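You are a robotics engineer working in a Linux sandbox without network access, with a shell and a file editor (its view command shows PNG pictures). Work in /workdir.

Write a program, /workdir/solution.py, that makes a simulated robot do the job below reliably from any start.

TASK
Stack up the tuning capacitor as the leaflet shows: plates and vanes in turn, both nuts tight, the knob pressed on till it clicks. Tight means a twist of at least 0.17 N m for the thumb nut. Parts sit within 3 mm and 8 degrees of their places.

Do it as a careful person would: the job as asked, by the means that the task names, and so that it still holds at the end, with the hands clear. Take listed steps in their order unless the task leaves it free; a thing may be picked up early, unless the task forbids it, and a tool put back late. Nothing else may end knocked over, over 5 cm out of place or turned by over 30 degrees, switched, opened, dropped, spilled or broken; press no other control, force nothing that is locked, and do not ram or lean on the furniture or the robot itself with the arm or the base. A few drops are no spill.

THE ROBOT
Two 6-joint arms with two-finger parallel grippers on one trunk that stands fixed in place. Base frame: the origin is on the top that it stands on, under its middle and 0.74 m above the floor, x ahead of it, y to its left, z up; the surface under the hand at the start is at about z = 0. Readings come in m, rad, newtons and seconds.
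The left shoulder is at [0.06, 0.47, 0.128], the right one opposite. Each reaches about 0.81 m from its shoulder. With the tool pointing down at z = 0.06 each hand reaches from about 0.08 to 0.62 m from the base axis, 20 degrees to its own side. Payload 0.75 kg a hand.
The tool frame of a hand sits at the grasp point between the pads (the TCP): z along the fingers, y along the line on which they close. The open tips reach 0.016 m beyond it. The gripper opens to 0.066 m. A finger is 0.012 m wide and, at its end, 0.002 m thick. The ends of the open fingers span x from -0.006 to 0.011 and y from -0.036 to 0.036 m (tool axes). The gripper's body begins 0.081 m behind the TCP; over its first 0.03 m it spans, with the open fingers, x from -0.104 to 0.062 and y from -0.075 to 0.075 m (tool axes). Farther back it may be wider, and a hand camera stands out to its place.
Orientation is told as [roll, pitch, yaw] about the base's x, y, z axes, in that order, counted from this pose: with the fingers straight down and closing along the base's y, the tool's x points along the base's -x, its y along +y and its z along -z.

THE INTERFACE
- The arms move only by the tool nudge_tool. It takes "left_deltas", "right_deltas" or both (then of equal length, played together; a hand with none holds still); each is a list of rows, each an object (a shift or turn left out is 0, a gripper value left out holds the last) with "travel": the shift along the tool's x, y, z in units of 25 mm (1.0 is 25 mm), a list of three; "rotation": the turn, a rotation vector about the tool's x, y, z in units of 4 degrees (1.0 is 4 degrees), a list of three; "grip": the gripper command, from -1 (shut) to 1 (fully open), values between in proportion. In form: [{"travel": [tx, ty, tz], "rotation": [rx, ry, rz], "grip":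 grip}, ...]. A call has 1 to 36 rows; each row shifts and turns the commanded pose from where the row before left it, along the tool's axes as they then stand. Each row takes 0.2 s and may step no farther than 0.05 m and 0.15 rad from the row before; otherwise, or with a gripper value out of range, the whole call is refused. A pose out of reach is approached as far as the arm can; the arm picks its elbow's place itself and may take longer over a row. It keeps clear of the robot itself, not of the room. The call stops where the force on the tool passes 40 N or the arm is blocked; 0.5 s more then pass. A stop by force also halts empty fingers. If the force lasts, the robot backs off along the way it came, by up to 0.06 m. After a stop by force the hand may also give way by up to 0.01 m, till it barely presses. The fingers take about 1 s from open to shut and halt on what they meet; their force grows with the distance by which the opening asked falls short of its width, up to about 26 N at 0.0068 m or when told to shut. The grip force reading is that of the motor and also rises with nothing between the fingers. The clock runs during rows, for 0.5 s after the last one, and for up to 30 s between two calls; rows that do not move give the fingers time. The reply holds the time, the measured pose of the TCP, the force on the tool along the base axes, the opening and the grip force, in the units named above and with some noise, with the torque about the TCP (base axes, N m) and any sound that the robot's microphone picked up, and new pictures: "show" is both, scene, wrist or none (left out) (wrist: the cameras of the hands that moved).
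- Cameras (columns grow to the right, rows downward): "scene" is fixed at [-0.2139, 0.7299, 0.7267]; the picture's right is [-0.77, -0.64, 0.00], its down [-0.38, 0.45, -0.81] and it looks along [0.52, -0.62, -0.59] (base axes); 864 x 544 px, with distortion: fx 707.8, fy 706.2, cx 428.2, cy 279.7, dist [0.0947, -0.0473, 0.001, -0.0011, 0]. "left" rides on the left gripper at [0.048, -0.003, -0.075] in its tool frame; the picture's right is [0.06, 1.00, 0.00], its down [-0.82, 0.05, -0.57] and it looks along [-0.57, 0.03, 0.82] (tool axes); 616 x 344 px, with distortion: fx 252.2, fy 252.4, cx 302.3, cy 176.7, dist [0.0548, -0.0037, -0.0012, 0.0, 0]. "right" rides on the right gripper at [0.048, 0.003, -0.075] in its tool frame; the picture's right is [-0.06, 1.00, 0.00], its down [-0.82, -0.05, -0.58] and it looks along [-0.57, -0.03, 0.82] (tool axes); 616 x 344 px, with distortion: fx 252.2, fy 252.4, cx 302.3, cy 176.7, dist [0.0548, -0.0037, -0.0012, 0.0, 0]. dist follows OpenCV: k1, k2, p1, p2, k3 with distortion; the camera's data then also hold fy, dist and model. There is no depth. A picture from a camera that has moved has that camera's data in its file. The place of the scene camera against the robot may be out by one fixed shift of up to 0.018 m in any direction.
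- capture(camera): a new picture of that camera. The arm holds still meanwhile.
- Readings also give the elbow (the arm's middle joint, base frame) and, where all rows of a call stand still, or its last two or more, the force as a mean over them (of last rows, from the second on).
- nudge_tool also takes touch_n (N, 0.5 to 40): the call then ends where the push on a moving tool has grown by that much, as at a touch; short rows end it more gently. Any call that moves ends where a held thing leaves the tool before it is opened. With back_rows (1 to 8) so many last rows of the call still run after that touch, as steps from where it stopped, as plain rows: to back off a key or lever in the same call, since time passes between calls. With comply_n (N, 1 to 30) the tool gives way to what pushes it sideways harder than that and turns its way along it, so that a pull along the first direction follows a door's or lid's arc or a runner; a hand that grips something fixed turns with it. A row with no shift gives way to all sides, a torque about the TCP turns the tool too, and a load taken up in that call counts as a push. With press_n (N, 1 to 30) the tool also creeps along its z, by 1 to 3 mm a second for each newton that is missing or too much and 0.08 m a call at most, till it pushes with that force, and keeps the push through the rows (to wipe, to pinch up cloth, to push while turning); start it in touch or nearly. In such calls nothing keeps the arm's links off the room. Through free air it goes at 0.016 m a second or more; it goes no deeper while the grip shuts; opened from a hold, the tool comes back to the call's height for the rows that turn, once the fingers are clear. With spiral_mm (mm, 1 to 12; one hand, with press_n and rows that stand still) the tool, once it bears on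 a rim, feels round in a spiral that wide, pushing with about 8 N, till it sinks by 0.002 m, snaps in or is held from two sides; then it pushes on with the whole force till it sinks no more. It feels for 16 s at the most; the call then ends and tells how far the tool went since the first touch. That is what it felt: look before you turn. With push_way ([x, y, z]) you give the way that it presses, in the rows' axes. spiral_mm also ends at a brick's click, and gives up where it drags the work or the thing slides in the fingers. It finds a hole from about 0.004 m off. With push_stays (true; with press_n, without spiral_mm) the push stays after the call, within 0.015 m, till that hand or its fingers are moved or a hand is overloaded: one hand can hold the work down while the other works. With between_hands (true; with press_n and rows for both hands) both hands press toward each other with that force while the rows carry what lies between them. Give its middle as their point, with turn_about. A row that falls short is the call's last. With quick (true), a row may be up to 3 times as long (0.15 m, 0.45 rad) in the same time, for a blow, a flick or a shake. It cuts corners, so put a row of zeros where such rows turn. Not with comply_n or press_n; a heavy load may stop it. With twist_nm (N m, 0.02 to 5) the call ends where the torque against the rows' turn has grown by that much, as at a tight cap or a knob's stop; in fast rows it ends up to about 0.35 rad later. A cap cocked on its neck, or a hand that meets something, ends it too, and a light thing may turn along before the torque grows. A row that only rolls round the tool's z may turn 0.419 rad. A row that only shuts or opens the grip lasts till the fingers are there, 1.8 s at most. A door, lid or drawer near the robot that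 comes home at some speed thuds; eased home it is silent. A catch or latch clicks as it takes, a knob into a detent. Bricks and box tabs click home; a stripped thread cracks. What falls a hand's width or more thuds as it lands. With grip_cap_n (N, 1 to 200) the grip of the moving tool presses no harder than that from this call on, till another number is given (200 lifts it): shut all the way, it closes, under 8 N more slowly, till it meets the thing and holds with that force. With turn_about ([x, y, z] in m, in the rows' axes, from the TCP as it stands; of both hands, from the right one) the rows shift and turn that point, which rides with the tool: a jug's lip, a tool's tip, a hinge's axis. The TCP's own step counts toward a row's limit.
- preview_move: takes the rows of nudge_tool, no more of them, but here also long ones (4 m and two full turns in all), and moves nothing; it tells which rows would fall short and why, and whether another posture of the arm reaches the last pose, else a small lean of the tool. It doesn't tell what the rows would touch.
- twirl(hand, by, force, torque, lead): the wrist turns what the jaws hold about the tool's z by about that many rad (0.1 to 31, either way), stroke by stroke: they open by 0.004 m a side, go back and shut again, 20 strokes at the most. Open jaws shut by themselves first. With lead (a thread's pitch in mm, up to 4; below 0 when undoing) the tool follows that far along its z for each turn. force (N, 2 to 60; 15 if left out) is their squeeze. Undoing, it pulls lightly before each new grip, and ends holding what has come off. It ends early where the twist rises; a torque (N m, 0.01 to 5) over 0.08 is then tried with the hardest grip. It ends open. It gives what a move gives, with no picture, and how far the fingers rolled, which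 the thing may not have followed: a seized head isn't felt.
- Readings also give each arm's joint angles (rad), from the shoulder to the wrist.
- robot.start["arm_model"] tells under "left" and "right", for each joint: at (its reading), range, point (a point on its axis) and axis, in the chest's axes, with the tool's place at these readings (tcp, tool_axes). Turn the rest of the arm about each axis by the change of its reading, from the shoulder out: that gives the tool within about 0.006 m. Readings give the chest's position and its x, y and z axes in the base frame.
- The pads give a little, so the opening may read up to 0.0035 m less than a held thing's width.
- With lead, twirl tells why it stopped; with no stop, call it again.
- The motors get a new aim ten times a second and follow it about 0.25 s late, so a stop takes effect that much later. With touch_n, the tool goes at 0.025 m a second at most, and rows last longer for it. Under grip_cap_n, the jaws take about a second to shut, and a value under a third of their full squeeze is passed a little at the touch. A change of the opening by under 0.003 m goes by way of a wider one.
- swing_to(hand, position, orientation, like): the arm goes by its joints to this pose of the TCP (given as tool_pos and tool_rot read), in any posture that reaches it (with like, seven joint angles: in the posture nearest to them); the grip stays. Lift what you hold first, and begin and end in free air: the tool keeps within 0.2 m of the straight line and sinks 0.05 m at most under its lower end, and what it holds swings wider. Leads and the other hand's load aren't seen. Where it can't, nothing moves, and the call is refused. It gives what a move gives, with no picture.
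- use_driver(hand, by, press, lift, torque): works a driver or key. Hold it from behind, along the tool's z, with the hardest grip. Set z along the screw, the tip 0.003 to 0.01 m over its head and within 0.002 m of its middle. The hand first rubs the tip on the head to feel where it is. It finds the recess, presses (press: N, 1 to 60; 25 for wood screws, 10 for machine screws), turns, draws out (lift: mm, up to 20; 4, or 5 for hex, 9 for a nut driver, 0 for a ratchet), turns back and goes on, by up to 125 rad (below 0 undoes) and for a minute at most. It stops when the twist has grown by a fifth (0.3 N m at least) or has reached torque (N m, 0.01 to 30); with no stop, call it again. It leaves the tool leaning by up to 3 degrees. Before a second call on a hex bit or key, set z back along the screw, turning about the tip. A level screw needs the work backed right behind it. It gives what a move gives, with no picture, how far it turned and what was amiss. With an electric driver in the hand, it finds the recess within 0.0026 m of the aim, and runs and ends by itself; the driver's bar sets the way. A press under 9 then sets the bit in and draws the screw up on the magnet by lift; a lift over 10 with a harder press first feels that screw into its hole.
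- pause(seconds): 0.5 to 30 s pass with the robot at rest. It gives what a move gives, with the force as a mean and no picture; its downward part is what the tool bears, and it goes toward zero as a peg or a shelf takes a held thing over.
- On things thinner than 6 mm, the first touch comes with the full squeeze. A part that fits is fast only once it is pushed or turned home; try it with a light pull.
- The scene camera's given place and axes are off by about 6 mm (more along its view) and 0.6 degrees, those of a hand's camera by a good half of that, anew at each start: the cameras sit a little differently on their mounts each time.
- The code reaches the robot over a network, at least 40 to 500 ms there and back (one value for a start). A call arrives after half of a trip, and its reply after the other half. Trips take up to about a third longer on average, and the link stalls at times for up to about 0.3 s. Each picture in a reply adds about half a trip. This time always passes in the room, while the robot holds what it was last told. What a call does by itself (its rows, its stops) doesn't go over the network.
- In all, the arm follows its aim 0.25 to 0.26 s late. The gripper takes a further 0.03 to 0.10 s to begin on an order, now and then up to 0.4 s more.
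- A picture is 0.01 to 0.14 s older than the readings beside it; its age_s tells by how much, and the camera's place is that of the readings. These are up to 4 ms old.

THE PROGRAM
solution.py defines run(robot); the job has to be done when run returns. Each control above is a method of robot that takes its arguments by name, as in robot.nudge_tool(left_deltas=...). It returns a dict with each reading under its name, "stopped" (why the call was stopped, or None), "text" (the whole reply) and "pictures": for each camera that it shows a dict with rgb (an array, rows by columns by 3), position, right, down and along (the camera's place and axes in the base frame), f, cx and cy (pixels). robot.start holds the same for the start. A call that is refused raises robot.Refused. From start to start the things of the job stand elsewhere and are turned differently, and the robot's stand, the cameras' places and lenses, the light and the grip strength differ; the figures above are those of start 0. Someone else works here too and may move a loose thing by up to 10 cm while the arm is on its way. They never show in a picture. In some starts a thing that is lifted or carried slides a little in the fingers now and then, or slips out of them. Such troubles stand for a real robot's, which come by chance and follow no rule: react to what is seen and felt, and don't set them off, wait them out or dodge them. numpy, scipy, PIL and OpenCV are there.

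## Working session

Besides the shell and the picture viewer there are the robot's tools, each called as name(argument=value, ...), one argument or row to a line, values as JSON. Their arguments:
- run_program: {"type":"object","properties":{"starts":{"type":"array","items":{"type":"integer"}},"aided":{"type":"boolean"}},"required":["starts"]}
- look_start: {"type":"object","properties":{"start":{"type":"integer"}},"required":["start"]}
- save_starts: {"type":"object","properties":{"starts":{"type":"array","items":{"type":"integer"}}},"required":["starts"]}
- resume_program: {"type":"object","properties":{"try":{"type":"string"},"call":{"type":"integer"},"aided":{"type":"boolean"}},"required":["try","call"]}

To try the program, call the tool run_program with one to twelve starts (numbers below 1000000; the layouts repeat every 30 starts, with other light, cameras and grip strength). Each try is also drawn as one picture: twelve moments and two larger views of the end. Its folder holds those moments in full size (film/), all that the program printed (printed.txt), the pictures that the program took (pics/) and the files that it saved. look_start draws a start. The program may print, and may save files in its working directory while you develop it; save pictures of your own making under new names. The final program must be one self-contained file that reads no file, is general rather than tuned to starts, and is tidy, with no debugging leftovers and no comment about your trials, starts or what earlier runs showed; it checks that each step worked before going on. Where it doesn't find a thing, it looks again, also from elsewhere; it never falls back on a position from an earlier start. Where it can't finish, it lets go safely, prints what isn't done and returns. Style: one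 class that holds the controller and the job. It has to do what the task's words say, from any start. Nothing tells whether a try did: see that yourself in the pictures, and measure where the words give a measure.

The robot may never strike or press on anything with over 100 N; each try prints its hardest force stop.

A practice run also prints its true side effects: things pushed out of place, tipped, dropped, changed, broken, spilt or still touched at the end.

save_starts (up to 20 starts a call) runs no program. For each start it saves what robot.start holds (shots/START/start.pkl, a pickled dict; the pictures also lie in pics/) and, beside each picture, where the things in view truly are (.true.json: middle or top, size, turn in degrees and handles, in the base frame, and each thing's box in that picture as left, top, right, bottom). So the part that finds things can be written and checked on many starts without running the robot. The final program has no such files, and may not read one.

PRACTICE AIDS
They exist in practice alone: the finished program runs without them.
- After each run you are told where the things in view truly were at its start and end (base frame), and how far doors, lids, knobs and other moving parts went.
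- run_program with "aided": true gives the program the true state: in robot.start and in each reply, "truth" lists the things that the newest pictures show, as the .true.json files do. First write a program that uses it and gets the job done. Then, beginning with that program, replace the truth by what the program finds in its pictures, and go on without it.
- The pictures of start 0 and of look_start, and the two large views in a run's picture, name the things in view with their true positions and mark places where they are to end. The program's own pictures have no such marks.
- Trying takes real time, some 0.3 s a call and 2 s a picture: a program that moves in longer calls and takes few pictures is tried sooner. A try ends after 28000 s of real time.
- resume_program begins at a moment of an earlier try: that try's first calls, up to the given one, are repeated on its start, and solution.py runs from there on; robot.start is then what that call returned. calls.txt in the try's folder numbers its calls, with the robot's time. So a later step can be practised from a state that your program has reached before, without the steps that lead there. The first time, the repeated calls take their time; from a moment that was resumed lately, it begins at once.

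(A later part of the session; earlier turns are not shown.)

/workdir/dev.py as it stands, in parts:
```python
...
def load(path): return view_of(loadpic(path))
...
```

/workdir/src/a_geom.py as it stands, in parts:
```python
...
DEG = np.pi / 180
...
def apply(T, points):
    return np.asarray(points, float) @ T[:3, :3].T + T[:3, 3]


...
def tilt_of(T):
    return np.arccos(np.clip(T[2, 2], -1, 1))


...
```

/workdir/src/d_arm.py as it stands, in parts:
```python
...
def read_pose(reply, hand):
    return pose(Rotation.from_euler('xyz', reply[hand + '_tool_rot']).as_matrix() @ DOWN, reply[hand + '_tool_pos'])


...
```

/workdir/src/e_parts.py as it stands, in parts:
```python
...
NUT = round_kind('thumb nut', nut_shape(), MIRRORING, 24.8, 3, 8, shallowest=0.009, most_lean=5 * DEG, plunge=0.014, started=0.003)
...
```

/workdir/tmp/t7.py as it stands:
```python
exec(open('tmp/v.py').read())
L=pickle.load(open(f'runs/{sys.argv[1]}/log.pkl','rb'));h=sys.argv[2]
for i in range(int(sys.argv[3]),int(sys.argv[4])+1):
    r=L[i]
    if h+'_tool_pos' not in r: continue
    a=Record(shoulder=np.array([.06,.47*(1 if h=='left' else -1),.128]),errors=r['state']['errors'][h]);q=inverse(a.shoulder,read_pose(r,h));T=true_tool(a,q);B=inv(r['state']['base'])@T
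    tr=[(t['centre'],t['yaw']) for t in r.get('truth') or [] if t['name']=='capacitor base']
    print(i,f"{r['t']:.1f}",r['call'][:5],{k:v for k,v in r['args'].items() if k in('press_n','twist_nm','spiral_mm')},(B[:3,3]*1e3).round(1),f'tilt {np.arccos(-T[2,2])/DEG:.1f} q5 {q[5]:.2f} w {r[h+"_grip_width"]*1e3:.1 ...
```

```bash
cd /workdir; awk '$1>=346 && $1<=392' runs/025_start7/trace.txt | grep  "grasp" | cut -c1-120 | head -14; python3 tmp/t7.py 025_start7 right 370 374 | cut -c1-150; python3 - <<'EOF'
exec(open('/workdir/tmp/v.py').read())
L=pickle.load(open('runs/025_start7/log.pkl','rb'))
for i in (356,357,371,372,385,386):
    l=L[i]['state']['load']['right'];T=read_pose(L[i],'right')
    if l: print(i,'pitch',np.arccos(-l[1][2,2])/DEG,'tilt',tilt_of(T@l[1])/DEG,'lean',np.arccos(-T[2,2])/DEG,apply(T@l[1],NUT.middle))
EOF
```

```text
346 1010s grasp right 6 0.0100 0.37 0.20
347 1018s grasp right 9 8.90 13.02 26.06
348 1021s grasp right 4 8.89 13.28 25.81
349 1027s grasp right 4 8.90 13.05 26.02
353 1035s at grasp [-0.0431 0.1658 -0.1209] [-0.6 0.5 -2.8 5.0 1.7 -6.2] (-1.90 5.90 12.10)
359 1052s grasp right 5 0.0000 0.32 0.0000
360 1056s grasp right 5 8.31 12.67 33.60
361 1060s grasp right 6 8.67 12.78 23.14
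362 1063s grasp right 6 8.79 12.87 24.62
368 1077s at grasp [0.1286 0.1953 -0.2688] [-1.2 -0.7 -2.3 0.6 -5.0 -1.0] (0.50 1.90 6.30)
374 1094s grasp right 5 0.0000 0.32 0.0000
375 1097s grasp right 5 8.32 12.68 33.61
376 1102s grasp right 6 8.74 12.85 23.75
377 1105s grasp right 6 8.84 12.92 25.08
370 1081.4 nudge {} [  21.  -472.4   88.9] tilt 25.0 q5 -0.59 w 23.9 [0.0, -0.4, -2.1] [-0.02, -0.07, 0.0] [([0.298, -0.04, 0.051], 8.0)] 
371 1087.0 nudge {} [  13.2 -496.7   75.6] tilt 40.1 q5 -2.17 w 23.9 [0.5, -0.8, 0.5] [0.02, 0.04, 0.03] [([0.298, -0.04, 0.051], 8.0)] 
372 1089.7 nudge {} [  15.9 -497.8   27.6] tilt 40.7 q5 -2.29 w 23.9 [-3.0, -1.2, 12.4] [-0.03, 0.16, 0.03] [([0.298, -0.04, 0.051], 8.0)] 
373 1091.5 nudge {} [  16.1 -498.    27.6] tilt 40.8 q5 -2.29 w 37.8 [1.2, -0.7, -0.7] [0.03, 0.02, -0.01] [([0.298, -0.04, 0.051], 8.0)] 
374 1093.8 nudge {} [  16.7 -497.5   89.9] tilt 41.0 q5 -2.15 w 37.8 [0.0, 0.2, -2.2] [0.0, -0.12, -0.09] [([0.298, -0.04, 0.051], 8.0)] 
356 pitch 153.9947729553445 tilt 112.98212862035992 lean 41.07085786128311 [ 0.3579 -0.5358  0.0616]
357 pitch 153.9947729553445 tilt 112.58776409204023 lean 41.46070492539466 [ 0.3595 -0.5361  0.0145]
371 pitch 155.33818092764173 tilt 114.55378528805791 lean 40.83382088863227 [ 0.3865 -0.5223  0.0623]
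372 pitch 155.33818092764173 tilt 113.81365650657497 lean 41.57032595774032 [ 0.3894 -0.5224  0.0144]
385 pitch 155.34997274119664 tilt 114.6228310567362 lean 40.7768356655411 [ 0.418  -0.522   0.0639]
386 pitch 155.34997274119664 tilt 114.24256507731441 lean 41.14611527182401 [ 0.4206 -0.5225  0.0153]
```

```bash
cd /workdir; for d in runs/025_start* runs/023_start{0,27}; do awk -v d=$d '/ stroke /{s=s" "$4; if(t)s=s"*"; t=0} /torque grew/{t=1} / twist /{if(s)print d,s; s="";t=0} /PROBE/{t=0}' $d/trace.txt; done | cut -c6-
```

```text
025_start11  0.87 1.75 2.62 3.49 4.37 5.24 6.10*
025_start15  0.87 1.75 2.62 3.49 4.37 5.24 6.11 6.14*
025_start15  0.87 1.75 2.62 3.50 4.37 5.24 5.93*
025_start18  0.87 1.75 2.62 3.49 4.36 5.24 6.11 6.25*
025_start19  0.87 1.75 2.62 3.49 4.37 5.24 6.09*
025_start19  0.87 1.75 2.62 3.49 4.37 5.24 6.11*
025_start22  0.19* 1.06 1.94 2.81 3.68 4.55 5.43 6.21*
025_start22  0.87 1.75 2.62 3.49 4.37 5.24 6.08*
025_start3  0.87 1.75 2.62 3.50 4.37 5.19*
025_start3  0.87 1.75 2.62 3.49 4.37 5.24 6.09*
025_start7  0.87 1.75 2.62 3.49 4.36 5.24 6.11*
025_start7  0.87 1.75 2.62 3.50 4.37 5.24 6.07*
023_start0  0.87 1.75 2.62 3.49 4.37 5.24 6.11*
023_start0  0.87 1.75 2.62 3.49 4.37 5.24 5.73*
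023_start27  0.87 1.75 2.62 3.49 4.37 5.24 6.10*
023_start27  0.87 1.75 2.62 3.49 4.37 5.24 6.11*
```

```bash
cd /workdir; wc src/*.py; cat b.sh; cat exp/full.py; cat exp/dbg.py
```

```text
   107    337   2438 src/a_geom.py
   176   1083   7396 src/b_shape.py
   153   1094   7842 src/c_view.py
    92    565   4024 src/d_arm.py
   176   1261   8834 src/e_parts.py
    95    594   4575 src/f_calib.py
    51    371   2810 src/g_map.py
    95    631   4977 src/h_find.py
   210   1213  10916 src/m_motion.py
   183   1468  11541 src/n_see.py
   233   1666  13989 src/o_hand.py
   212   1438  12138 src/p_mount.py
   159   1115   9076 src/q_base.py
    56    462   3906 src/r_parts.py
   138    691   6661 src/s_job.py
  2136  13989 111123 total
#!/bin/bash
cd /workdir; cat src/*.py exp/dbg.py exp/$1.py > solution.py; python3 -m py_compile solution.py
def nut_truth(j,step):
    p=apply(j.base,step.seat[:3,3]);return [(t['centre'][2],t['yaw'],t['tilt']) for t in j.reply.get('truth') or [] if t['name']=='thumb nut' and norm(t['centre'][:2]-p[:2])<.02]
def stack_truth(j):
    j.say('TRUTH',sorted(near_truth(j,KINDS),key=lambda t:t[1][2])[-2:])
CapacitorJob.nut_truth=nut_truth;CapacitorJob.stack_truth=stack_truth;CapacitorJob.dbg_show={'show':'wrist'}
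def run(robot):
    import traceback
    spy=Spy(robot);j=CapacitorJob(spy);spy.job=j;spy.cap=1900
    try: j.run()
    except BaseException: j.say(traceback.format_exc());print(traceback.format_exc())
    finally: spy.save()


import pickle, time
class Spy:
    def __init__(s,r): s.r=r;s.start=r.start;s.Refused=r.Refused;s.log=[dict(r.start,tag='start')];s.tag='';s.extra={};s.txt=open('trace.txt','w');s.t0=time.time();s.np=0;s.truth={};s.job=None;s.cap=1e9
    def __getattr__(s,n):
        def f(**k):
            if s.log[-1].get('t',0)>getattr(s,'cap',1e9): raise KeyboardInterrupt('cap')
            r=getattr(s.r,n)(**k);e=dict(r,tag=s.tag,call=n,args={a:b for a,b in k.items() if 'deltas' not in a},**s.extra)
            if e.get('pictures'): e['pictures']={c:{k:v for k,v in p.items() if k!='rgb'} for c,p in e['pictures'].items()};s.np+=1
            if getattr(s,'job',None): e['state']=dict(errors={a.hand:a.errors for a in s.job.arms},base=s.job.base,load={a.hand:a.load and (a.load.kind.name,a.load.T) for a in s.job.arms})
            s.log.append(e)
            for k in r:
                if 'sound' in k or 'hear' in k: s.say('SOUND',k,r[k])
            if n not in('nudge_tool','swing_to','capture','preview_move'): s.say('TEXT',' | '.join(l for l in r['text'].split('\n') if not l.startswith(('left_','right_','chest'))))
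            for t in r.get('truth') or []: s.truth[(t['name'],tuple(t['centre']))]=t
            return r
        return f
    def say(s,*a):
        def fm(x):
            if isinstance(x,(tuple,list)): return '('+' '.join(map(fm,x))+')'
            if isinstance(x,np.ndarray): return '['+' '.join((f'{v:.1f}' if np.abs(x).max()>.99 else f'{v:.4f}') for v in x.ravel())+']'
            if isinstance(x,float): return f'{x:.4f}' if abs(x)<.1 else f'{x:.2f}'
            return str(x)
        s.txt.write(f'{len(s.log)-1} {s.log[-1].get("t",0):.0f}s '+' '.join(map(fm,a))+'\n');s.txt.flush()
    def save(s):
        s.say('real time',time.time()-s.t0,'cpu',time.process_time(),'pictures',s.np)
        s.log[0]['pictures']={c:{} for c in s.log[0].get('pictures',{})}
        pickle.dump(s.log,open('log.pkl','wb'))
np.set_printoptions(linewidth=200,suppress=True,precision=4)
CapacitorJob.say=lambda self,*a: self.robot.say(*a)
KINDS={'notched plate':PLATE,'brass vane':VANE,'ceramic end plate':END_PLATE,'red collar':COLLAR,'thumb nut':NUT,'fluted black knob':KNOB}
def true_parts(T):
    out=[]
    for t in T:
        if t['name'] in KINDS:
            k=KINDS[t['name']];R=rot_z(t['yaw']*DEG);m=k.middle*[1,1,0]+[0,0,t['size'][2]/2]
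            p=new_part(k,pose(R,t['centre']-R@m));p.tilt=t['tilt']
            if not any(o.kind is k and norm(o.T[:3,3]-p.T[:3,3])<.01 for o in out): out.append(p)
    return out

def resumed(robot,folder,call):
    L=pickle.load(open('/workdir/runs/'+folder+'/log.pkl','rb'));st=L[call]['state'];n=int(folder.split('start')[1])
    first=dict(L[0]);first['pictures']={}
    import json,glob
    for h in('left','right'):
        f=sorted(glob.glob(f'/workdir/runs/{folder}/pics/000_{h}.json'))[0];p=json.load(open(f));p['rgb']=cv2.imread(f[:-4]+'png')[...,::-1].copy();first['pictures'][h]=p
    spy=Spy(robot);spy.start=first;j=CapacitorJob(spy);spy.job=j;j.note(robot.start);j.base=st['base'];j.marks=[j.base];j.leaflet=flat(.6,0,0)
    for a in j.arms:
        a.errors=st['errors'][a.hand];a.aim=a.q;l=st['load'][a.hand]
        if l:
            k=[k for k in KINDS.values() if k.name==l[0]][0];a.load=Record(kind=k,T=l[1],width=a.width,part=new_part(k,np.eye(4)))
    return spy,j
def near_truth(j,names,r=.07):
    return [(t['name'][:7],np.array(t['centre'])*1e3,t['yaw'],t['tilt']) for t in j.robot.log[-1].get('truth',[]) if t['name'] in names and norm(np.subtract(t['centre'][:2],j.base[:2,3]))<r]
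```

```bash
cd /workdir; cat src/p_mount.py
```

```text
    # ------------------------------------------------------------ putting parts on

    def thread(self, arm, step):
        """Gets the carried part started on its pins and gives its seat as this arm sees it; else puts it down."""
        load, kind = arm.load, step.kind
        rise, angle = step.mouth - step.seat[2, 3], None

        def tool_at(height):
            return seat @ shift(z=rise + height) @ inv(load.T)

        for attempt in range(7):
            mounting = self.mounting(arm, step, load.T, load.width)
            if mounting is None:
                break
            if attempt == 0:
                angle = mounting.angle
                seat = self.base @ step.seat @ pose(rot_z(angle))
                high = readings_for(arm, tool_at(0.03))
                self.travel(arm, readings_for(arm, tool_at(0.012)) - (0, 0.035, 0, 0, 0, 0) if high is None else high, still=0)
            self.retreat(arm, tool_at(0.011), still=2, show='wrist')
            view = self.check_load(arm, 0.002)
            if view is None:
                return None
            base = self.base_below(view)
            if base is None and not self.base_fresh:
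                self.put_down(arm, [apply(self.base, corner) for corner in itertools.product((-0.08, 0.08), (-0.08, 0.08), [0])])
                self.find_base_again()
                return None
            seat = (self.base if base is None else base) @ step.seat @ pose(rot_z(angle))
            aside = shift(*(0.0009 * (attempt > 1) * rot_z(2.4 * attempt)[:, 0]))
            q = readings_for(arm, aside @ tool_at(0))
            if q is None:
                break
            dip = np.array([0, 1 / norm(tool_at(0)[:2, 3] - arm.shoulder[:2]), 0, 0, 0, 0])
            self.settle(arm, q - 0.006 * dip, apply(load.T, kind.holes), kind.aim_within / 2)
            before = load.T
            self.say('over', self.offsets(arm, seat @ shift(z=rise)))  #dbg
            self.send(arm, [arm.aim + kind.plunge * dip], stride=0.003, still=2, show='wrist')
            if self.check_load(arm, 0.002) is None:
                return None
            holes = apply(inv(seat @ shift(z=rise)) @ true_tool(arm, arm.q) @ load.T, kind.holes)
            tipped = norm(np.cross(before[:3, 2], load.T[:3, 2]))
            self.say('plunged', self.offsets(arm, seat @ shift(z=rise)), tipped, self.reply[arm.hand + '_force'])  #dbg
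            if holes[:, 2].max() < -kind.started and tipped < 0.06 + 0.06 * kind.round:
                return seat
            self.send(arm, [arm.aim - (kind.plunge + 0.018) * dip], stride=0.005, still=0)
        self.put_down(arm, taker=self.nearest_arm(step, arm))
        return None

    def nearest_arm(self, step, preferred):
        """The preferred arm if the seat of this step is well within its reach, else the nearer one."""
        def distance(arm):
            return np.linalg.norm(apply(self.base @ step.seat, step.kind.holes * 0.75)[:, :2] - arm.shoulder[:2], axis=1).min()

        return preferred if distance(preferred) < 0.55 else min(self.arms, key=distance)

    def offsets(self, arm, T):  #dbg
        return (apply(inv(T) @ true_tool(arm, arm.q) @ arm.load.T, arm.load.kind.holes) - arm.load.kind.holes).ravel() * 1e3  #dbg

    def lower(self, arm, step, seat):
        """Lets a started part down to its seat, in stages; where it catches, it is eased up and turned a little."""
        def height():
            return apply(inv(seat) @ true_tool(arm, arm.q) @ arm.load.T, step.kind.holes)[:, 2].mean()

        def go(a, b, yaw, **options):
            return self.slide(arm, *(seat @ flat(0, 0, yaw, z) @ inv(arm.load.T) for z in (a, b)), step=0.006, **options)

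        goals = [-0.002]
        if step.kind is VANE and step.seat[2, 3] < SQUARE_TOP - 0.015 and height() > SQUARE_TOP - step.seat[2, 3] - 0.005:
            goals.insert(0, SQUARE_TOP - 0.011 - step.seat[2, 3])
        for goal in goals:
            for yaw in np.array([0, 0, 0.06, -0.06, 0.12, -0.12]) * (step.kind is VANE):
                go(height(), goal, yaw)
                self.say('lowered', goal, self.offsets(arm, seat), self.reply[arm.hand + '_force'])  #dbg
                if height() < max(goal, 0) + 0.0065 or step.kind is KNOB:
                    break
                go(height(), height() + 0.006, yaw, still=2)
                self.inspect_load(self.look(arm), 0.002)
        if step.kind is KNOB and not self.clicked():
            self.send(arm, [], still=8, press_n=11)

    def widest_opening(self, T, width):
        pins = apply(self.base, PINS)
        return width + max((0.016, 0.012, 0.009), key=lambda more: min(hand_gap(T, width + more, pins), 0.002) + more / 10)

    def release(self, arm):
        """Opens as wide as the pins allow and draws the hand up."""
        load, arm.load = arm.load, None
        if not arm.aim_known:
            self.swing(arm, arm.q)
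        self.set_grip(arm, self.widest_opening(true_tool(arm, arm.q), load.width))
        self.rise(arm, SHAFT_TOP + 0.028, still=0)

    def on_pins(self, view, step):
        """The fit of a step's part on its pins, relative to its seat; None if nothing like it is there."""
        base, kind = self.base_below(view), step.kind
        seat = inv(view.T) @ (self.base if base is None else base) @ step.seat
        heights = np.arange(0, step.mouth + 0.004 - step.seat[2, 3], 0.003)
        fits = [fit_shape(view, kind.shape, seat @ shift(z=z), (0.0006, 0.0006, 0.003, 0.04, 0.04, 0.05), (3, 2, 1.5)) for z in heights]
        if kind is VANE:
            fits += [fit_shape(view, kind.shape, seat @ flat(0, 0, yaw, z), (0.0006, 0.0006, 0.003, 0.04, 0.04, 0.1))
                     for yaw in (-0.3, -0.15, 0.15, 0.3) for z in heights[np.abs(heights + step.seat[2, 3] - SQUARE_TOP) < 0.006]]
        fit = max(fits, key=lambda fit: fit.score)
        self.say('SEAT', kind.name, fit.score, fit.count, twist_of(inv(seat) @ fit.T) * 1e3, colour_merit(view, kind, view.T @ fit.T), [round(f.score, 2) for f in fits])  #dbg
        if fit.score < 0.45 or fit.count < 20 or colour_merit(view, kind, view.T @ fit.T) < -0.55:
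            return None
        T = inv(seat) @ fit.T
        home = apply(T, kind.holes)[:, 2].max() < 0.0028 and tilt_of(T) < 0.11 and (kind.round or abs(yaw_of(T)) < 0.11)
        return Record(T=T, score=fit.score, home=home)

    def check_seat(self, arm, step):
        """How a step's part sits on its pins: as the hand over it sees it, and from other sides if that is unclear."""
        seen = [self.on_pins(self.look(arm, grip=OPEN), step)]
        if seen[0] is None or seen[0].score < 0.6 or not seen[0].home:
            seen += [self.on_pins(view, step) for view in self.look_around(apply(self.base, step.seat[:3, 3]), 0.19, 2)]
        return max((fit for fit in seen if fit is not None and fit.score > 0.53), key=lambda fit: fit.score, default=None)

    def reseat(self, arm, step, held, seen):
        """Takes hold again of a part that hangs on its pins, in the grip that it came in, and lowers it anew."""
        goal = self.base @ step.seat @ seen.T @ inv(held.T)
        above = shift(z=SHAFT_TOP + 0.028 + TIP - goal[2, 3]) @ goal
        if readings_for(arm, goal) is None or readings_for(arm, above) is None:
            return
        self.make_way(arm)
        self.travel(arm, readings_for(arm, above), grip=self.widest_opening(goal, held.width))
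        self.slide(arm, above, goal, step=0.007)
        self.set_grip(arm, 0)
        arm.load = held
        if abs(arm.width - held.width) < 0.004 and self.inspect_load(self.look(arm), 0.004):
            self.lower(arm, step, self.base @ step.seat @ pose(rot_z(yaw_of(seen.T) * step.kind.round)))
        self.release(arm)

    # ------------------------------------------------------------ the nuts and the knob

    def astride(self, arm, step, height, heading=None, seat=None):
        """Readings with the hand upright over a step's seat and its tips at height; heading counts from the base's x."""
        seat = self.base @ step.seat if seat is None else seat
        poses = [seat @ pose(rot_z(a) @ DOWN, (0, 0, height + TIP)) @ shift(x=-0.002 * (heading is not None))
                 for a in (np.arange(6) if heading is None else (heading, heading + np.pi))]
        readings = [q for q in (readings_for(arm, T) for T in poses) if q is not None]
        return min(readings, key=lambda q: abs(q[5]) - 20 * min(self.clearance(arm, q, ASTRIDE, None, False), 0.02), default=None)

    def run_down(self, arm, step, seat, turns):
        """Spins a nut down its post in long strokes, till it has had its turns or stiffens; tells whether it is there."""
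        q = self.astride(arm, step, 0.005, seat=seat)
        low, high = (max(a for a in np.arange(0, 2.76, 0.25)
                         if all(self.clearance(arm, np.r_[q[:5], side * b], ASTRIDE, None, False) > 0.005 for b in np.arange(0.25, a + 0.1, 0.25)))
                     for side in (-1, 1))
        done = 0.0
        for stroke in range(int(3 + 7 * turns / max(low + high, 1))):
            off = (inv(seat) @ true_tool(arm, arm.q))[:3, 3] - (0, 0, 0.005 + TIP)
            if norm(off) > 0.0025 or not arm.aim_known:
                self.set_grip(arm, ASTRIDE)
                if not arm.aim_known:
                    self.swing(arm, arm.q)
                self.move(arm, [np.r_[q[:5], arm.q[5]]], stride=0.004)
            self.roll(arm, -low, ASTRIDE)
            free = self.roll(arm, high, 0, twist_nm=0.16, **self.dbg_show)
            done += (arm.q[5] + low) / (2 * np.pi)
            self.say('stroke', done, off * 1e3, arm.width, self.reply[arm.hand + '_wrist_torque'], self.reply[arm.hand + '_grasp_force'], self.nut_truth(step))  #dbg
            if arm.width < 0.02:
                return False
            if done > turns or (not free and done > turns - 1.2):
                break
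        return True

    def regrip(self, arm, q):
        """Lets go of a nut, centres the open hand on it and only then rolls to the readings q."""
        self.set_grip(arm, ASTRIDE)
        self.swing(arm, arm.q)
        self.move(arm, [np.r_[q[:5], arm.q[5]] - (0, 0.008, 0, 0, 0, 0), q - (0, 0.008, 0, 0, 0, 0), q], stride=0.03)

    def twist_tight(self, arm, step, seat):
        """Twists a seated nut on in short strokes, the fingertips bearing on the end plate; tells whether it got tight."""
        q = self.astride(arm, step, 0.004, 0.7, seat)
        for stroke in range(5):
            self.regrip(arm, q)
            self.set_grip(arm, 0.03)
            self.send(arm, [], still=8, press_n=6)
            free = self.roll(arm, arm.aim[5] + 1.0, 0, step=0.12, twist_nm=0.27, press_n=6, **self.dbg_show)
            self.say('twist', free, arm.q[5] - q[5], (inv(true_tool(arm, arm.q)) @ seat)[:3, 3] * 1e3, arm.width, self.reply[arm.hand + '_wrist_torque'], self.nut_truth(step))  #dbg
            if arm.width < 0.02:
                return False
            if not free and 'torque' in self.reply['stopped']:
                return True
        return False

    def tighten(self, arm, step, seat, turns=6.3):
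        """Screws down the nut that the hand is at, and lets go of it; tells whether it took the full twist."""
        arm.load = None
        tight = self.run_down(arm, step, seat, turns) and self.twist_tight(arm, step, seat)
        self.set_grip(arm, ASTRIDE)
        self.rise(arm, SHAFT_TOP + 0.028, still=0)
        return tight

    def clicked(self):
        return max(self.sounds.rfind('snap'), self.sounds.rfind('click')) > self.sounds.rfind('pop')

    def press_knob(self, arm, step):
        """Pushes the knob on with the shut fingers, harder each time, till it clicks."""
        above, onto = (self.astride(arm, step, height, 0.0) for height in (0.05, 0.03))
        if above is None or onto is None:
            return
        self.make_way(arm)
        self.travel(arm, above, grip=0.008)
        self.move(arm, [onto], stride=0.006)
        for force in (10, 18, 28):
            self.send(arm, [], still=10, press_n=force)
            if self.clicked():
                break
        self.rise(arm, SHAFT_TOP + 0.03, still=0)
```

```bash
cd /workdir; cat src/s_job.py; cat src/e_parts.py
```

```text
    # ------------------------------------------------------------ the job

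    def get_bearings(self):
        """Finds the base, learns from it how both arms truly stand, and then finds the loose parts."""
        for turned in (0.0, 0.4, -0.4):
            self.robot.tag = 'survey'  #dbg
            views = self.survey(turned)
            self.robot.tag = 'calib'  #dbg
            self.map_table(views)
            if self.find_base(views) and all(self.calibrate(arm, 4, 0.025) for arm in self.arms[::-1]):
                self.map_table(views)
                self.find_parts(views, 0.5)
                self.clear_map()
                self.robot.tag = 'shift'  #dbg
                return
        raise Unfinished('the base was not found')

    def find_base_again(self):
        """Measures the base anew: near where it should be, or else wherever it turns up on the table."""
        self.mark_base(self.base)
        arms = sorted(self.arms, key=lambda arm: norm(true_tool(arm, arm.q)[:3, 3] - self.base[:3, 3]))
        for turned in (None, 0.0, 0.4, -0.4):
            if (turned is None or self.find_base(self.survey(turned))) and all(self.calibrate(arm, 2, 0.02) for arm in arms):
                self.base_fresh = True
                return
        raise Unfinished('the base was lost from sight')

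    def search(self, kind):
        """Looks for a missing part, first round about where it was last, then all over the table in several ways."""
        missing = self.missing(kind)
        last = [apply(part.T, kind.middle) * (1, 1, 0) for part in self.lost if part.kind is kind][-1:]
        rounds = [lambda: self.look_around(last[0], 0.3, 3)] * len(last)
        rounds += [lambda: self.survey(0.15), lambda: self.survey(-0.35, 0.24), lambda: self.survey(0.6, 0.24)]
        for index, pictures in enumerate(rounds):
            self.find_parts(pictures(), 0.62 - 0.06 * index)
            if self.missing(kind) < missing:
                return True
        return False

    def choose(self, step):
        """The loose part that is handiest for a step."""
        def cost(part):
            plan = self.plan_grasp(part, step, self.arms)
            return (20 if plan is None else plan.total) + 2 * part.failures - part.score

        if not any(part.kind is step.kind for part in self.parts):
            spare = max((part for part in self.spares if part.kind is step.kind), key=lambda part: part.score, default=None)
            if spare is not None and spare.score > 0.5:
                self.spares = [part for part in self.spares if part is not spare]
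                self.parts.append(spare)
            elif not self.search(step.kind):
                raise Unfinished(f'no {step.kind.name} was found')
        parts = [part for part in self.parts if part.kind is step.kind]
        return parts[0] if len(parts) == 1 else min(parts, key=cost)

    def finish(self, arm, step, held, tight):
        """Sees to it that a part that was let go on its pins is home; tells whether it is, or None if it is not on them."""
        for attempt in range(4):
            seen = self.check_seat(arm, step)
            if seen is None and not self.base_fresh:
                self.find_base_again()
                seen = self.check_seat(arm, step)
            if seen is None:
                return None
            if seen.home and (tight or step.kind is not NUT) and (self.clicked() or step.kind is not KNOB):
                return True
            if attempt == 3:
                break
            if step.kind is KNOB:
                self.press_knob(arm, step)
            elif step.kind is NUT:
                self.make_way(arm)
                self.travel(arm, self.astride(arm, step, 0.045) if self.astride(arm, step, 0.045) is not None else arm.q, grip=ASTRIDE)
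                tight = self.tighten(arm, step, self.base @ step.seat, min(6.3, max(0.0, seen.T[2, 3] / MM + 0.5)))
            else:
                self.reseat(arm, step, held, seen)
        return False

    def put_on(self, step):
        """Fetches a part and puts it in its place; tells whether it is home there."""
        for attempt in range(12):
            self.say('=====', len(self.stack), step.kind.name, attempt)  #dbg
            arm, held, tight = None, None, False
            try:
                arm = self.pick(self.choose(step), step)
                held = arm and arm.load
                seat = arm and self.thread(arm, step)
                if seat is None:
                    continue
                if step.kind is NUT:
                    tight = self.tighten(arm, step, seat)
                else:
                    self.lower(arm, step, seat)
                    self.release(arm)
            except Dropped:
                if arm is None or norm(self.lost[-1].T[:2, 3] - self.base[:2, 3]) > 0.1:
                    continue
            home = self.finish(arm, step, held, tight)
            if home is None:
                self.lose(new_part(step.kind, shift(*self.base[:2, 3])))
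                if self.search(step.kind):
                    continue
                home = self.finish(arm, step, held, tight)
            if home is None:
                break
            return home
        raise Unfinished(f'the {step.kind.name} could not be put on')

    def let_go(self):
        """Sets down what the hands still hold, and takes them clear."""
        for arm in self.arms:
            try:
                if arm.load is not None:
                    self.rise(arm, SHAFT_TOP + 0.028)
                    self.put_down(arm)
            except (Unfinished, Dropped, self.robot.Refused):
                arm.load = None
            self.set_grip(arm, min(OPEN, arm.width + 0.012))
            self.rise(arm, SHAFT_TOP + 0.028)
            self.park(arm)

    def run(self):
        steps, faults = assembly_steps(), []
        try:
            self.get_bearings()
            self.bring_base_in_reach()
            for step in steps:
                self.robot.tag = f'step{len(self.stack)}'  #dbg
                if not self.put_on(step):
                    faults.append(f'the {step.kind.name} (part {len(self.stack) + 1}) is on, but not surely home')
                self.stack.append(step)
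                self.base_fresh = False
                self.stack_truth()  #dbg
        except (Unfinished, self.robot.Refused) as trouble:
            faults.append(f'{trouble}; still to go on: ' + ', '.join(step.kind.name for step in steps[len(self.stack):]))
        self.let_go()
        print('Not done: ' + '; '.join(faults) if faults else 'The capacitor is stacked, both nuts are tight and the knob has clicked.')


# ---------------------------------------------------------------- the parts, their grips and their seats

TIP = 17.3 * MM
POST_TOP, SHAFT_TOP, SQUARE_TOP, DECK, PITCH = 91.8 * MM, 102 * MM, 71 * MM, 22.8 * MM, 12 * MM


def grip_at(x, y, heading, width, tips, touch, cost=0.0, on_part=False):
    """A grip from above (mm): the tool's x along heading, the tips at one height and the contact at another."""
    return Record(T=pose(rot_z(heading + np.pi) @ DOWN, (x * MM, y * MM, tips * MM + TIP)), width=width * MM,
                  contact=TIP - (touch - tips) * MM, cost=cost, on_part=on_part)


def kind_of(name, shape, colour, grips, holes=((0, 0),), **traits):
    """A kind of part: how it looks, how it is gripped, where its holes are and how it wants handling."""
    points = shape.edges[:, :3] * MM
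    middle = (points.min(0) + points.max(0)) / 2
    usual = dict(round=False, least_score=0.45, most_lean=13 * DEG, aim_within=0.002, press=0.001,
                 plunge=0.017, started=0.004)
    return Record(name=name, shape=shape, colour=colour, points=points, middle=middle, grips=grips,
                  radius=np.linalg.norm(points - middle, axis=1).max(),
                  holes=np.array([(x, y, 0) for x, y in holes]) * MM, **{**usual, **traits})


def round_kind(name, shape, colour, width, tips, touch, **traits):
    grips = [grip_at(0, 0, a, width, tips, touch) for a in np.arange(16) * np.pi / 8]
    return kind_of(name, shape, colour, grips, round=True, aim_within=0.0012, **traits)


def strip_grips(y, width, touch, places):
    """Grips across a plate; those from which the camera sees both holes cost least."""
    return [grip_at(side * x, y, heading, width, 0, touch, 0.3 * rank + 0.8 * (side * np.cos(heading) < 0))
            for rank, x in enumerate(places) for side in (-1, 1) for heading in (0, np.pi)]


POSTS = ((-POST_X, 0), (POST_X, 0))
PITCHES = np.r_[0, np.outer((8, 18, 30, 42, 54, 66, 80, 95, 115, 130, 142, 154, 170), (-1, 1)).ravel()] * DEG
WHITE, STEEL = ((0.2, 1.2), (0.12, 0.3), (-0.24, -0.04)), ((-0.45, 1.2), (0.13, 0.29), (-0.28, -0.06))
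BRASS, BLACK = ((-0.5, 1.2), (0.15, 0.62), (0.22, 1.4)), ((-2.2, -0.45), (0.1, 0.36), (-0.24, 0.0))
RED, MIRRORING = ((-1.3, 0.3), (0.6, 1.6), (-0.25, 0.25)), ((-0.65, 1.2), (0.14, 0.28), (-0.28, 0.01))
BASE = kind_of('base', base_shape(), WHITE, [])
BOSS_GRIPS = [grip_at(side * POST_X, 0, a, 16, 5.5, 9, 2.5, True) for side in (-1, 1) for a in np.arange(8) * np.pi / 4]
BLADE_GRIPS = [grip_at(14 * np.cos(a), 14 * np.sin(a), a + side * np.pi / 2, 51.9, 3.5, 9.3, abs(a) / 2)
               for a in np.arange(-60, 61, 15) * DEG for side in (-1, 1)]
PLATE = kind_of('plate', plate_shape(), STEEL, strip_grips(-0.45, 44.3, 3.7, (36, 27, 45)) + BOSS_GRIPS, POSTS,
                shallowest=0.0028, press=0.003)
END_PLATE = kind_of('end plate', end_plate_shape(), WHITE, strip_grips(-13, 54, 4, (26, 36, 14, 45)), POSTS,
                    shallowest=0.005, plunge=0.027, started=0.0135)
VANE = kind_of('vane', vane_shape(), BRASS, BLADE_GRIPS, shallowest=0.008)
COLLAR = round_kind('collar', round_shape(8.65, 0.5, 10, 3.27), RED, 17.7, 2, 6, shallowest=0.007)
NUT = round_kind('thumb nut', nut_shape(), MIRRORING, 24.8, 3, 8, shallowest=0.009, most_lean=5 * DEG, plunge=0.014, started=0.003)
KNOB = round_kind('knob', round_shape(18.6, 0.5, 20, 0), BLACK, 37.4, 6, 13, shallowest=0.014, most_lean=6 * DEG, started=0.002)


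def new_part(kind, T, score=0.0, spread=None):
    return Record(kind=kind, T=T, score=score, spread=spread, view=None, tried=[], failures=0, refusals=0)


def lowest_point(part):
    return apply(part.T, part.kind.points)[:, 2].min() - 0.0032 * (part.kind is PLATE)


def fingertips(width):
    return np.array([(x, side * width / 2, TIP) for x in (-0.0025, 0.008) for side in (-1, 1)])


def assembly_steps():
    """What goes on, in the leaflet's order: the kind, its seat in the base's frame, and the top of its pins."""
    posts, shaft = (0, POST_Y * MM), (0, SHAFT_Y * MM)
    steps = []
    for level in range(4):
        steps.append(Record(kind=PLATE, seat=shift(*posts, DECK + level * PITCH), mouth=POST_TOP))
        steps.append(Record(kind=VANE, seat=shift(*shaft, DECK + level * PITCH), mouth=SHAFT_TOP))
    top = DECK + 4 * PITCH
    steps.append(Record(kind=END_PLATE, seat=shift(*posts, top), mouth=SHAFT_TOP))
    steps.append(Record(kind=COLLAR, seat=shift(*shaft, top + 8 * MM), mouth=SHAFT_TOP))
    for side in (-1, 1):
        steps.append(Record(kind=NUT, seat=shift(side * POST_X * MM, POST_Y * MM, top + 8 * MM), mouth=POST_TOP))
    steps.append(Record(kind=KNOB, seat=shift(*shaft, top + 18 * MM), mouth=SHAFT_TOP))
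    return steps


def stacked_shape(steps):
    """The base, hidden in part by what has been put on it."""
    def grown(inside, x, y):
        return lambda u, v: inside(u - x, v - y) + 0.6

    shape = base_shape()
    for step in steps:
        x, y, z = step.seat[:3, 3] / MM
        shape.slabs += [(z0 + z, z1 + z, grown(inside, x, y)) for z0, z1, inside in step.kind.shape.slabs]
        shape.rods += [(u + x, v + y, r + 0.6, z0 + z, z1 + z, 0) for u, v, r, z0, z1, _ in step.kind.shape.rods]
    return shape


def pin_points():
    """Points along the axes of the posts and the shaft, in the base's frame."""
    pins = ((-POST_X, POST_Y, POST_TOP), (POST_X, POST_Y, POST_TOP), (0, SHAFT_Y, SHAFT_TOP))
    return np.vstack([np.linspace((x * MM, y * MM, DECK), (x * MM, y * MM, top - 2 * MM), 16) for x, y, top in pins])


PINS = pin_points()


# ---------------------------------------------------------------- the robot's own bulk

def hand_gap(T, width, points):
    """How near the fingers and the body of a hand at T come to these points."""
    x, y, z = (apply(inv(T), points) / MM).T
    y = np.abs(y) - width / 2 / MM
    levels = (-81, -52, -38, 17.3)
    finger = np.maximum.reduce([np.interp(z, levels, (-22, -28, -22.5, -2.5)) - x,
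                                x - np.interp(z, levels, (22, 26, 29, 8)),
                                y - np.interp(z, levels, (29, 29, 27, 2)), -y, z - 17.3])
    rail = np.maximum.reduce([np.abs(x) - 26, np.abs(y + width / 2 / MM) - 75, z + 78])
    camera = np.sqrt((x - 50) ** 2 + (y + width / 2 / MM) ** 2 + (z + 80) ** 2) - 14
    return np.minimum.reduce([finger, rail, camera]).min() * MM


def hand_spheres(width):
    """Centres and radii in the tool frame; the first eight are the fingers."""
    w = width / 2 / MM
    fingers = [(x, side * (w + y), z, r) for side in (-1, 1)
               for x, y, z, r in ((3, 1, 12, 7), (3, 7, -12, 16), (-9, 14, -48, 21), (11, 14, -43, 20))]
    body = [(0, -52, -94, 30), (0, 0, -94, 30), (0, 52, -94, 30), (50, 0, -80, 14), (-83, 0, -122, 32),
            (0, 0, -135, 34), (0, 0, -170, 36), (0, 0, -200, 38)]
    return np.array(fingers + body) * MM


def link_spheres(arm, q):
    """Centres and radii of the forearm, the elbow and the upper arm's corner, in the base frame."""
    q = q + arm.errors[:6]
    upper = rot_z(q[0]) @ rot_y(q[1])
    elbow, along = arm.shoulder + upper @ UPPER_ARM, (upper @ rot_y(q[2]))[:, 2]
    return np.array([(*(elbow + s * along), 0.04) for s in (0, 0.08, 0.16, 0.24)]
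                    + [(*(arm.shoulder + 0.3 * upper[:, 2]), 0.05)])


def outside(*depths):
    """Distance from a body, given the distances beyond each of its bounding faces."""
    depths = np.array(depths)
    return np.linalg.norm(np.maximum(depths, 0), axis=0) + np.minimum(depths.max(0), 0)


def beyond_column(points, centre, radius, height):
    return outside(np.hypot(*(points[:, :2] - centre[:2]).T) - radius, points[:, 2] - height)


def beyond_rod(points, a, b, radius):
    share = np.clip((points - a) @ (b - a) / ((b - a) @ (b - a)), 0, 1)
    return np.linalg.norm(points - a - share[:, None] * (b - a), axis=1) - radius


LEAFLET_HALF, LEAFLET_DEPTH, LEAFLET_HEIGHT = 0.21, 0.0965, 0.265


def beyond_leaflet(points, T):
    depth, side, z = np.abs(apply(inv(T), points)).T
    face = (depth * LEAFLET_HEIGHT + (z - LEAFLET_HEIGHT) * LEAFLET_DEPTH) / np.hypot(LEAFLET_HEIGHT, LEAFLET_DEPTH)
    return outside(side - LEAFLET_HALF, face, z - LEAFLET_HEIGHT)


def beyond_base(points, T):
    local = apply(inv(T), points)
    x, y, z = local.T
    return np.minimum.reduce([outside(np.abs(x) - 0.079, np.abs(y) - 0.061, z - DECK),
                              outside(np.abs(x) - 0.061, np.abs(y + 0.007) - 0.046, z - 0.093),
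                              beyond_column(local, (0, SHAFT_Y * MM), 0.019, 0.112)])


def overlap(a, b):
    """Whether two parts would lie in the same place."""
    apart = norm((apply(a.T, a.kind.middle) - apply(b.T, b.kind.middle))[:2])
    breadth = max(np.ptp(part.kind.points[:, :2], axis=0).min() for part in (a, b))
    return apart < max(breadth / 2 + 0.004, 0.024 * (a.kind is b.kind))
```

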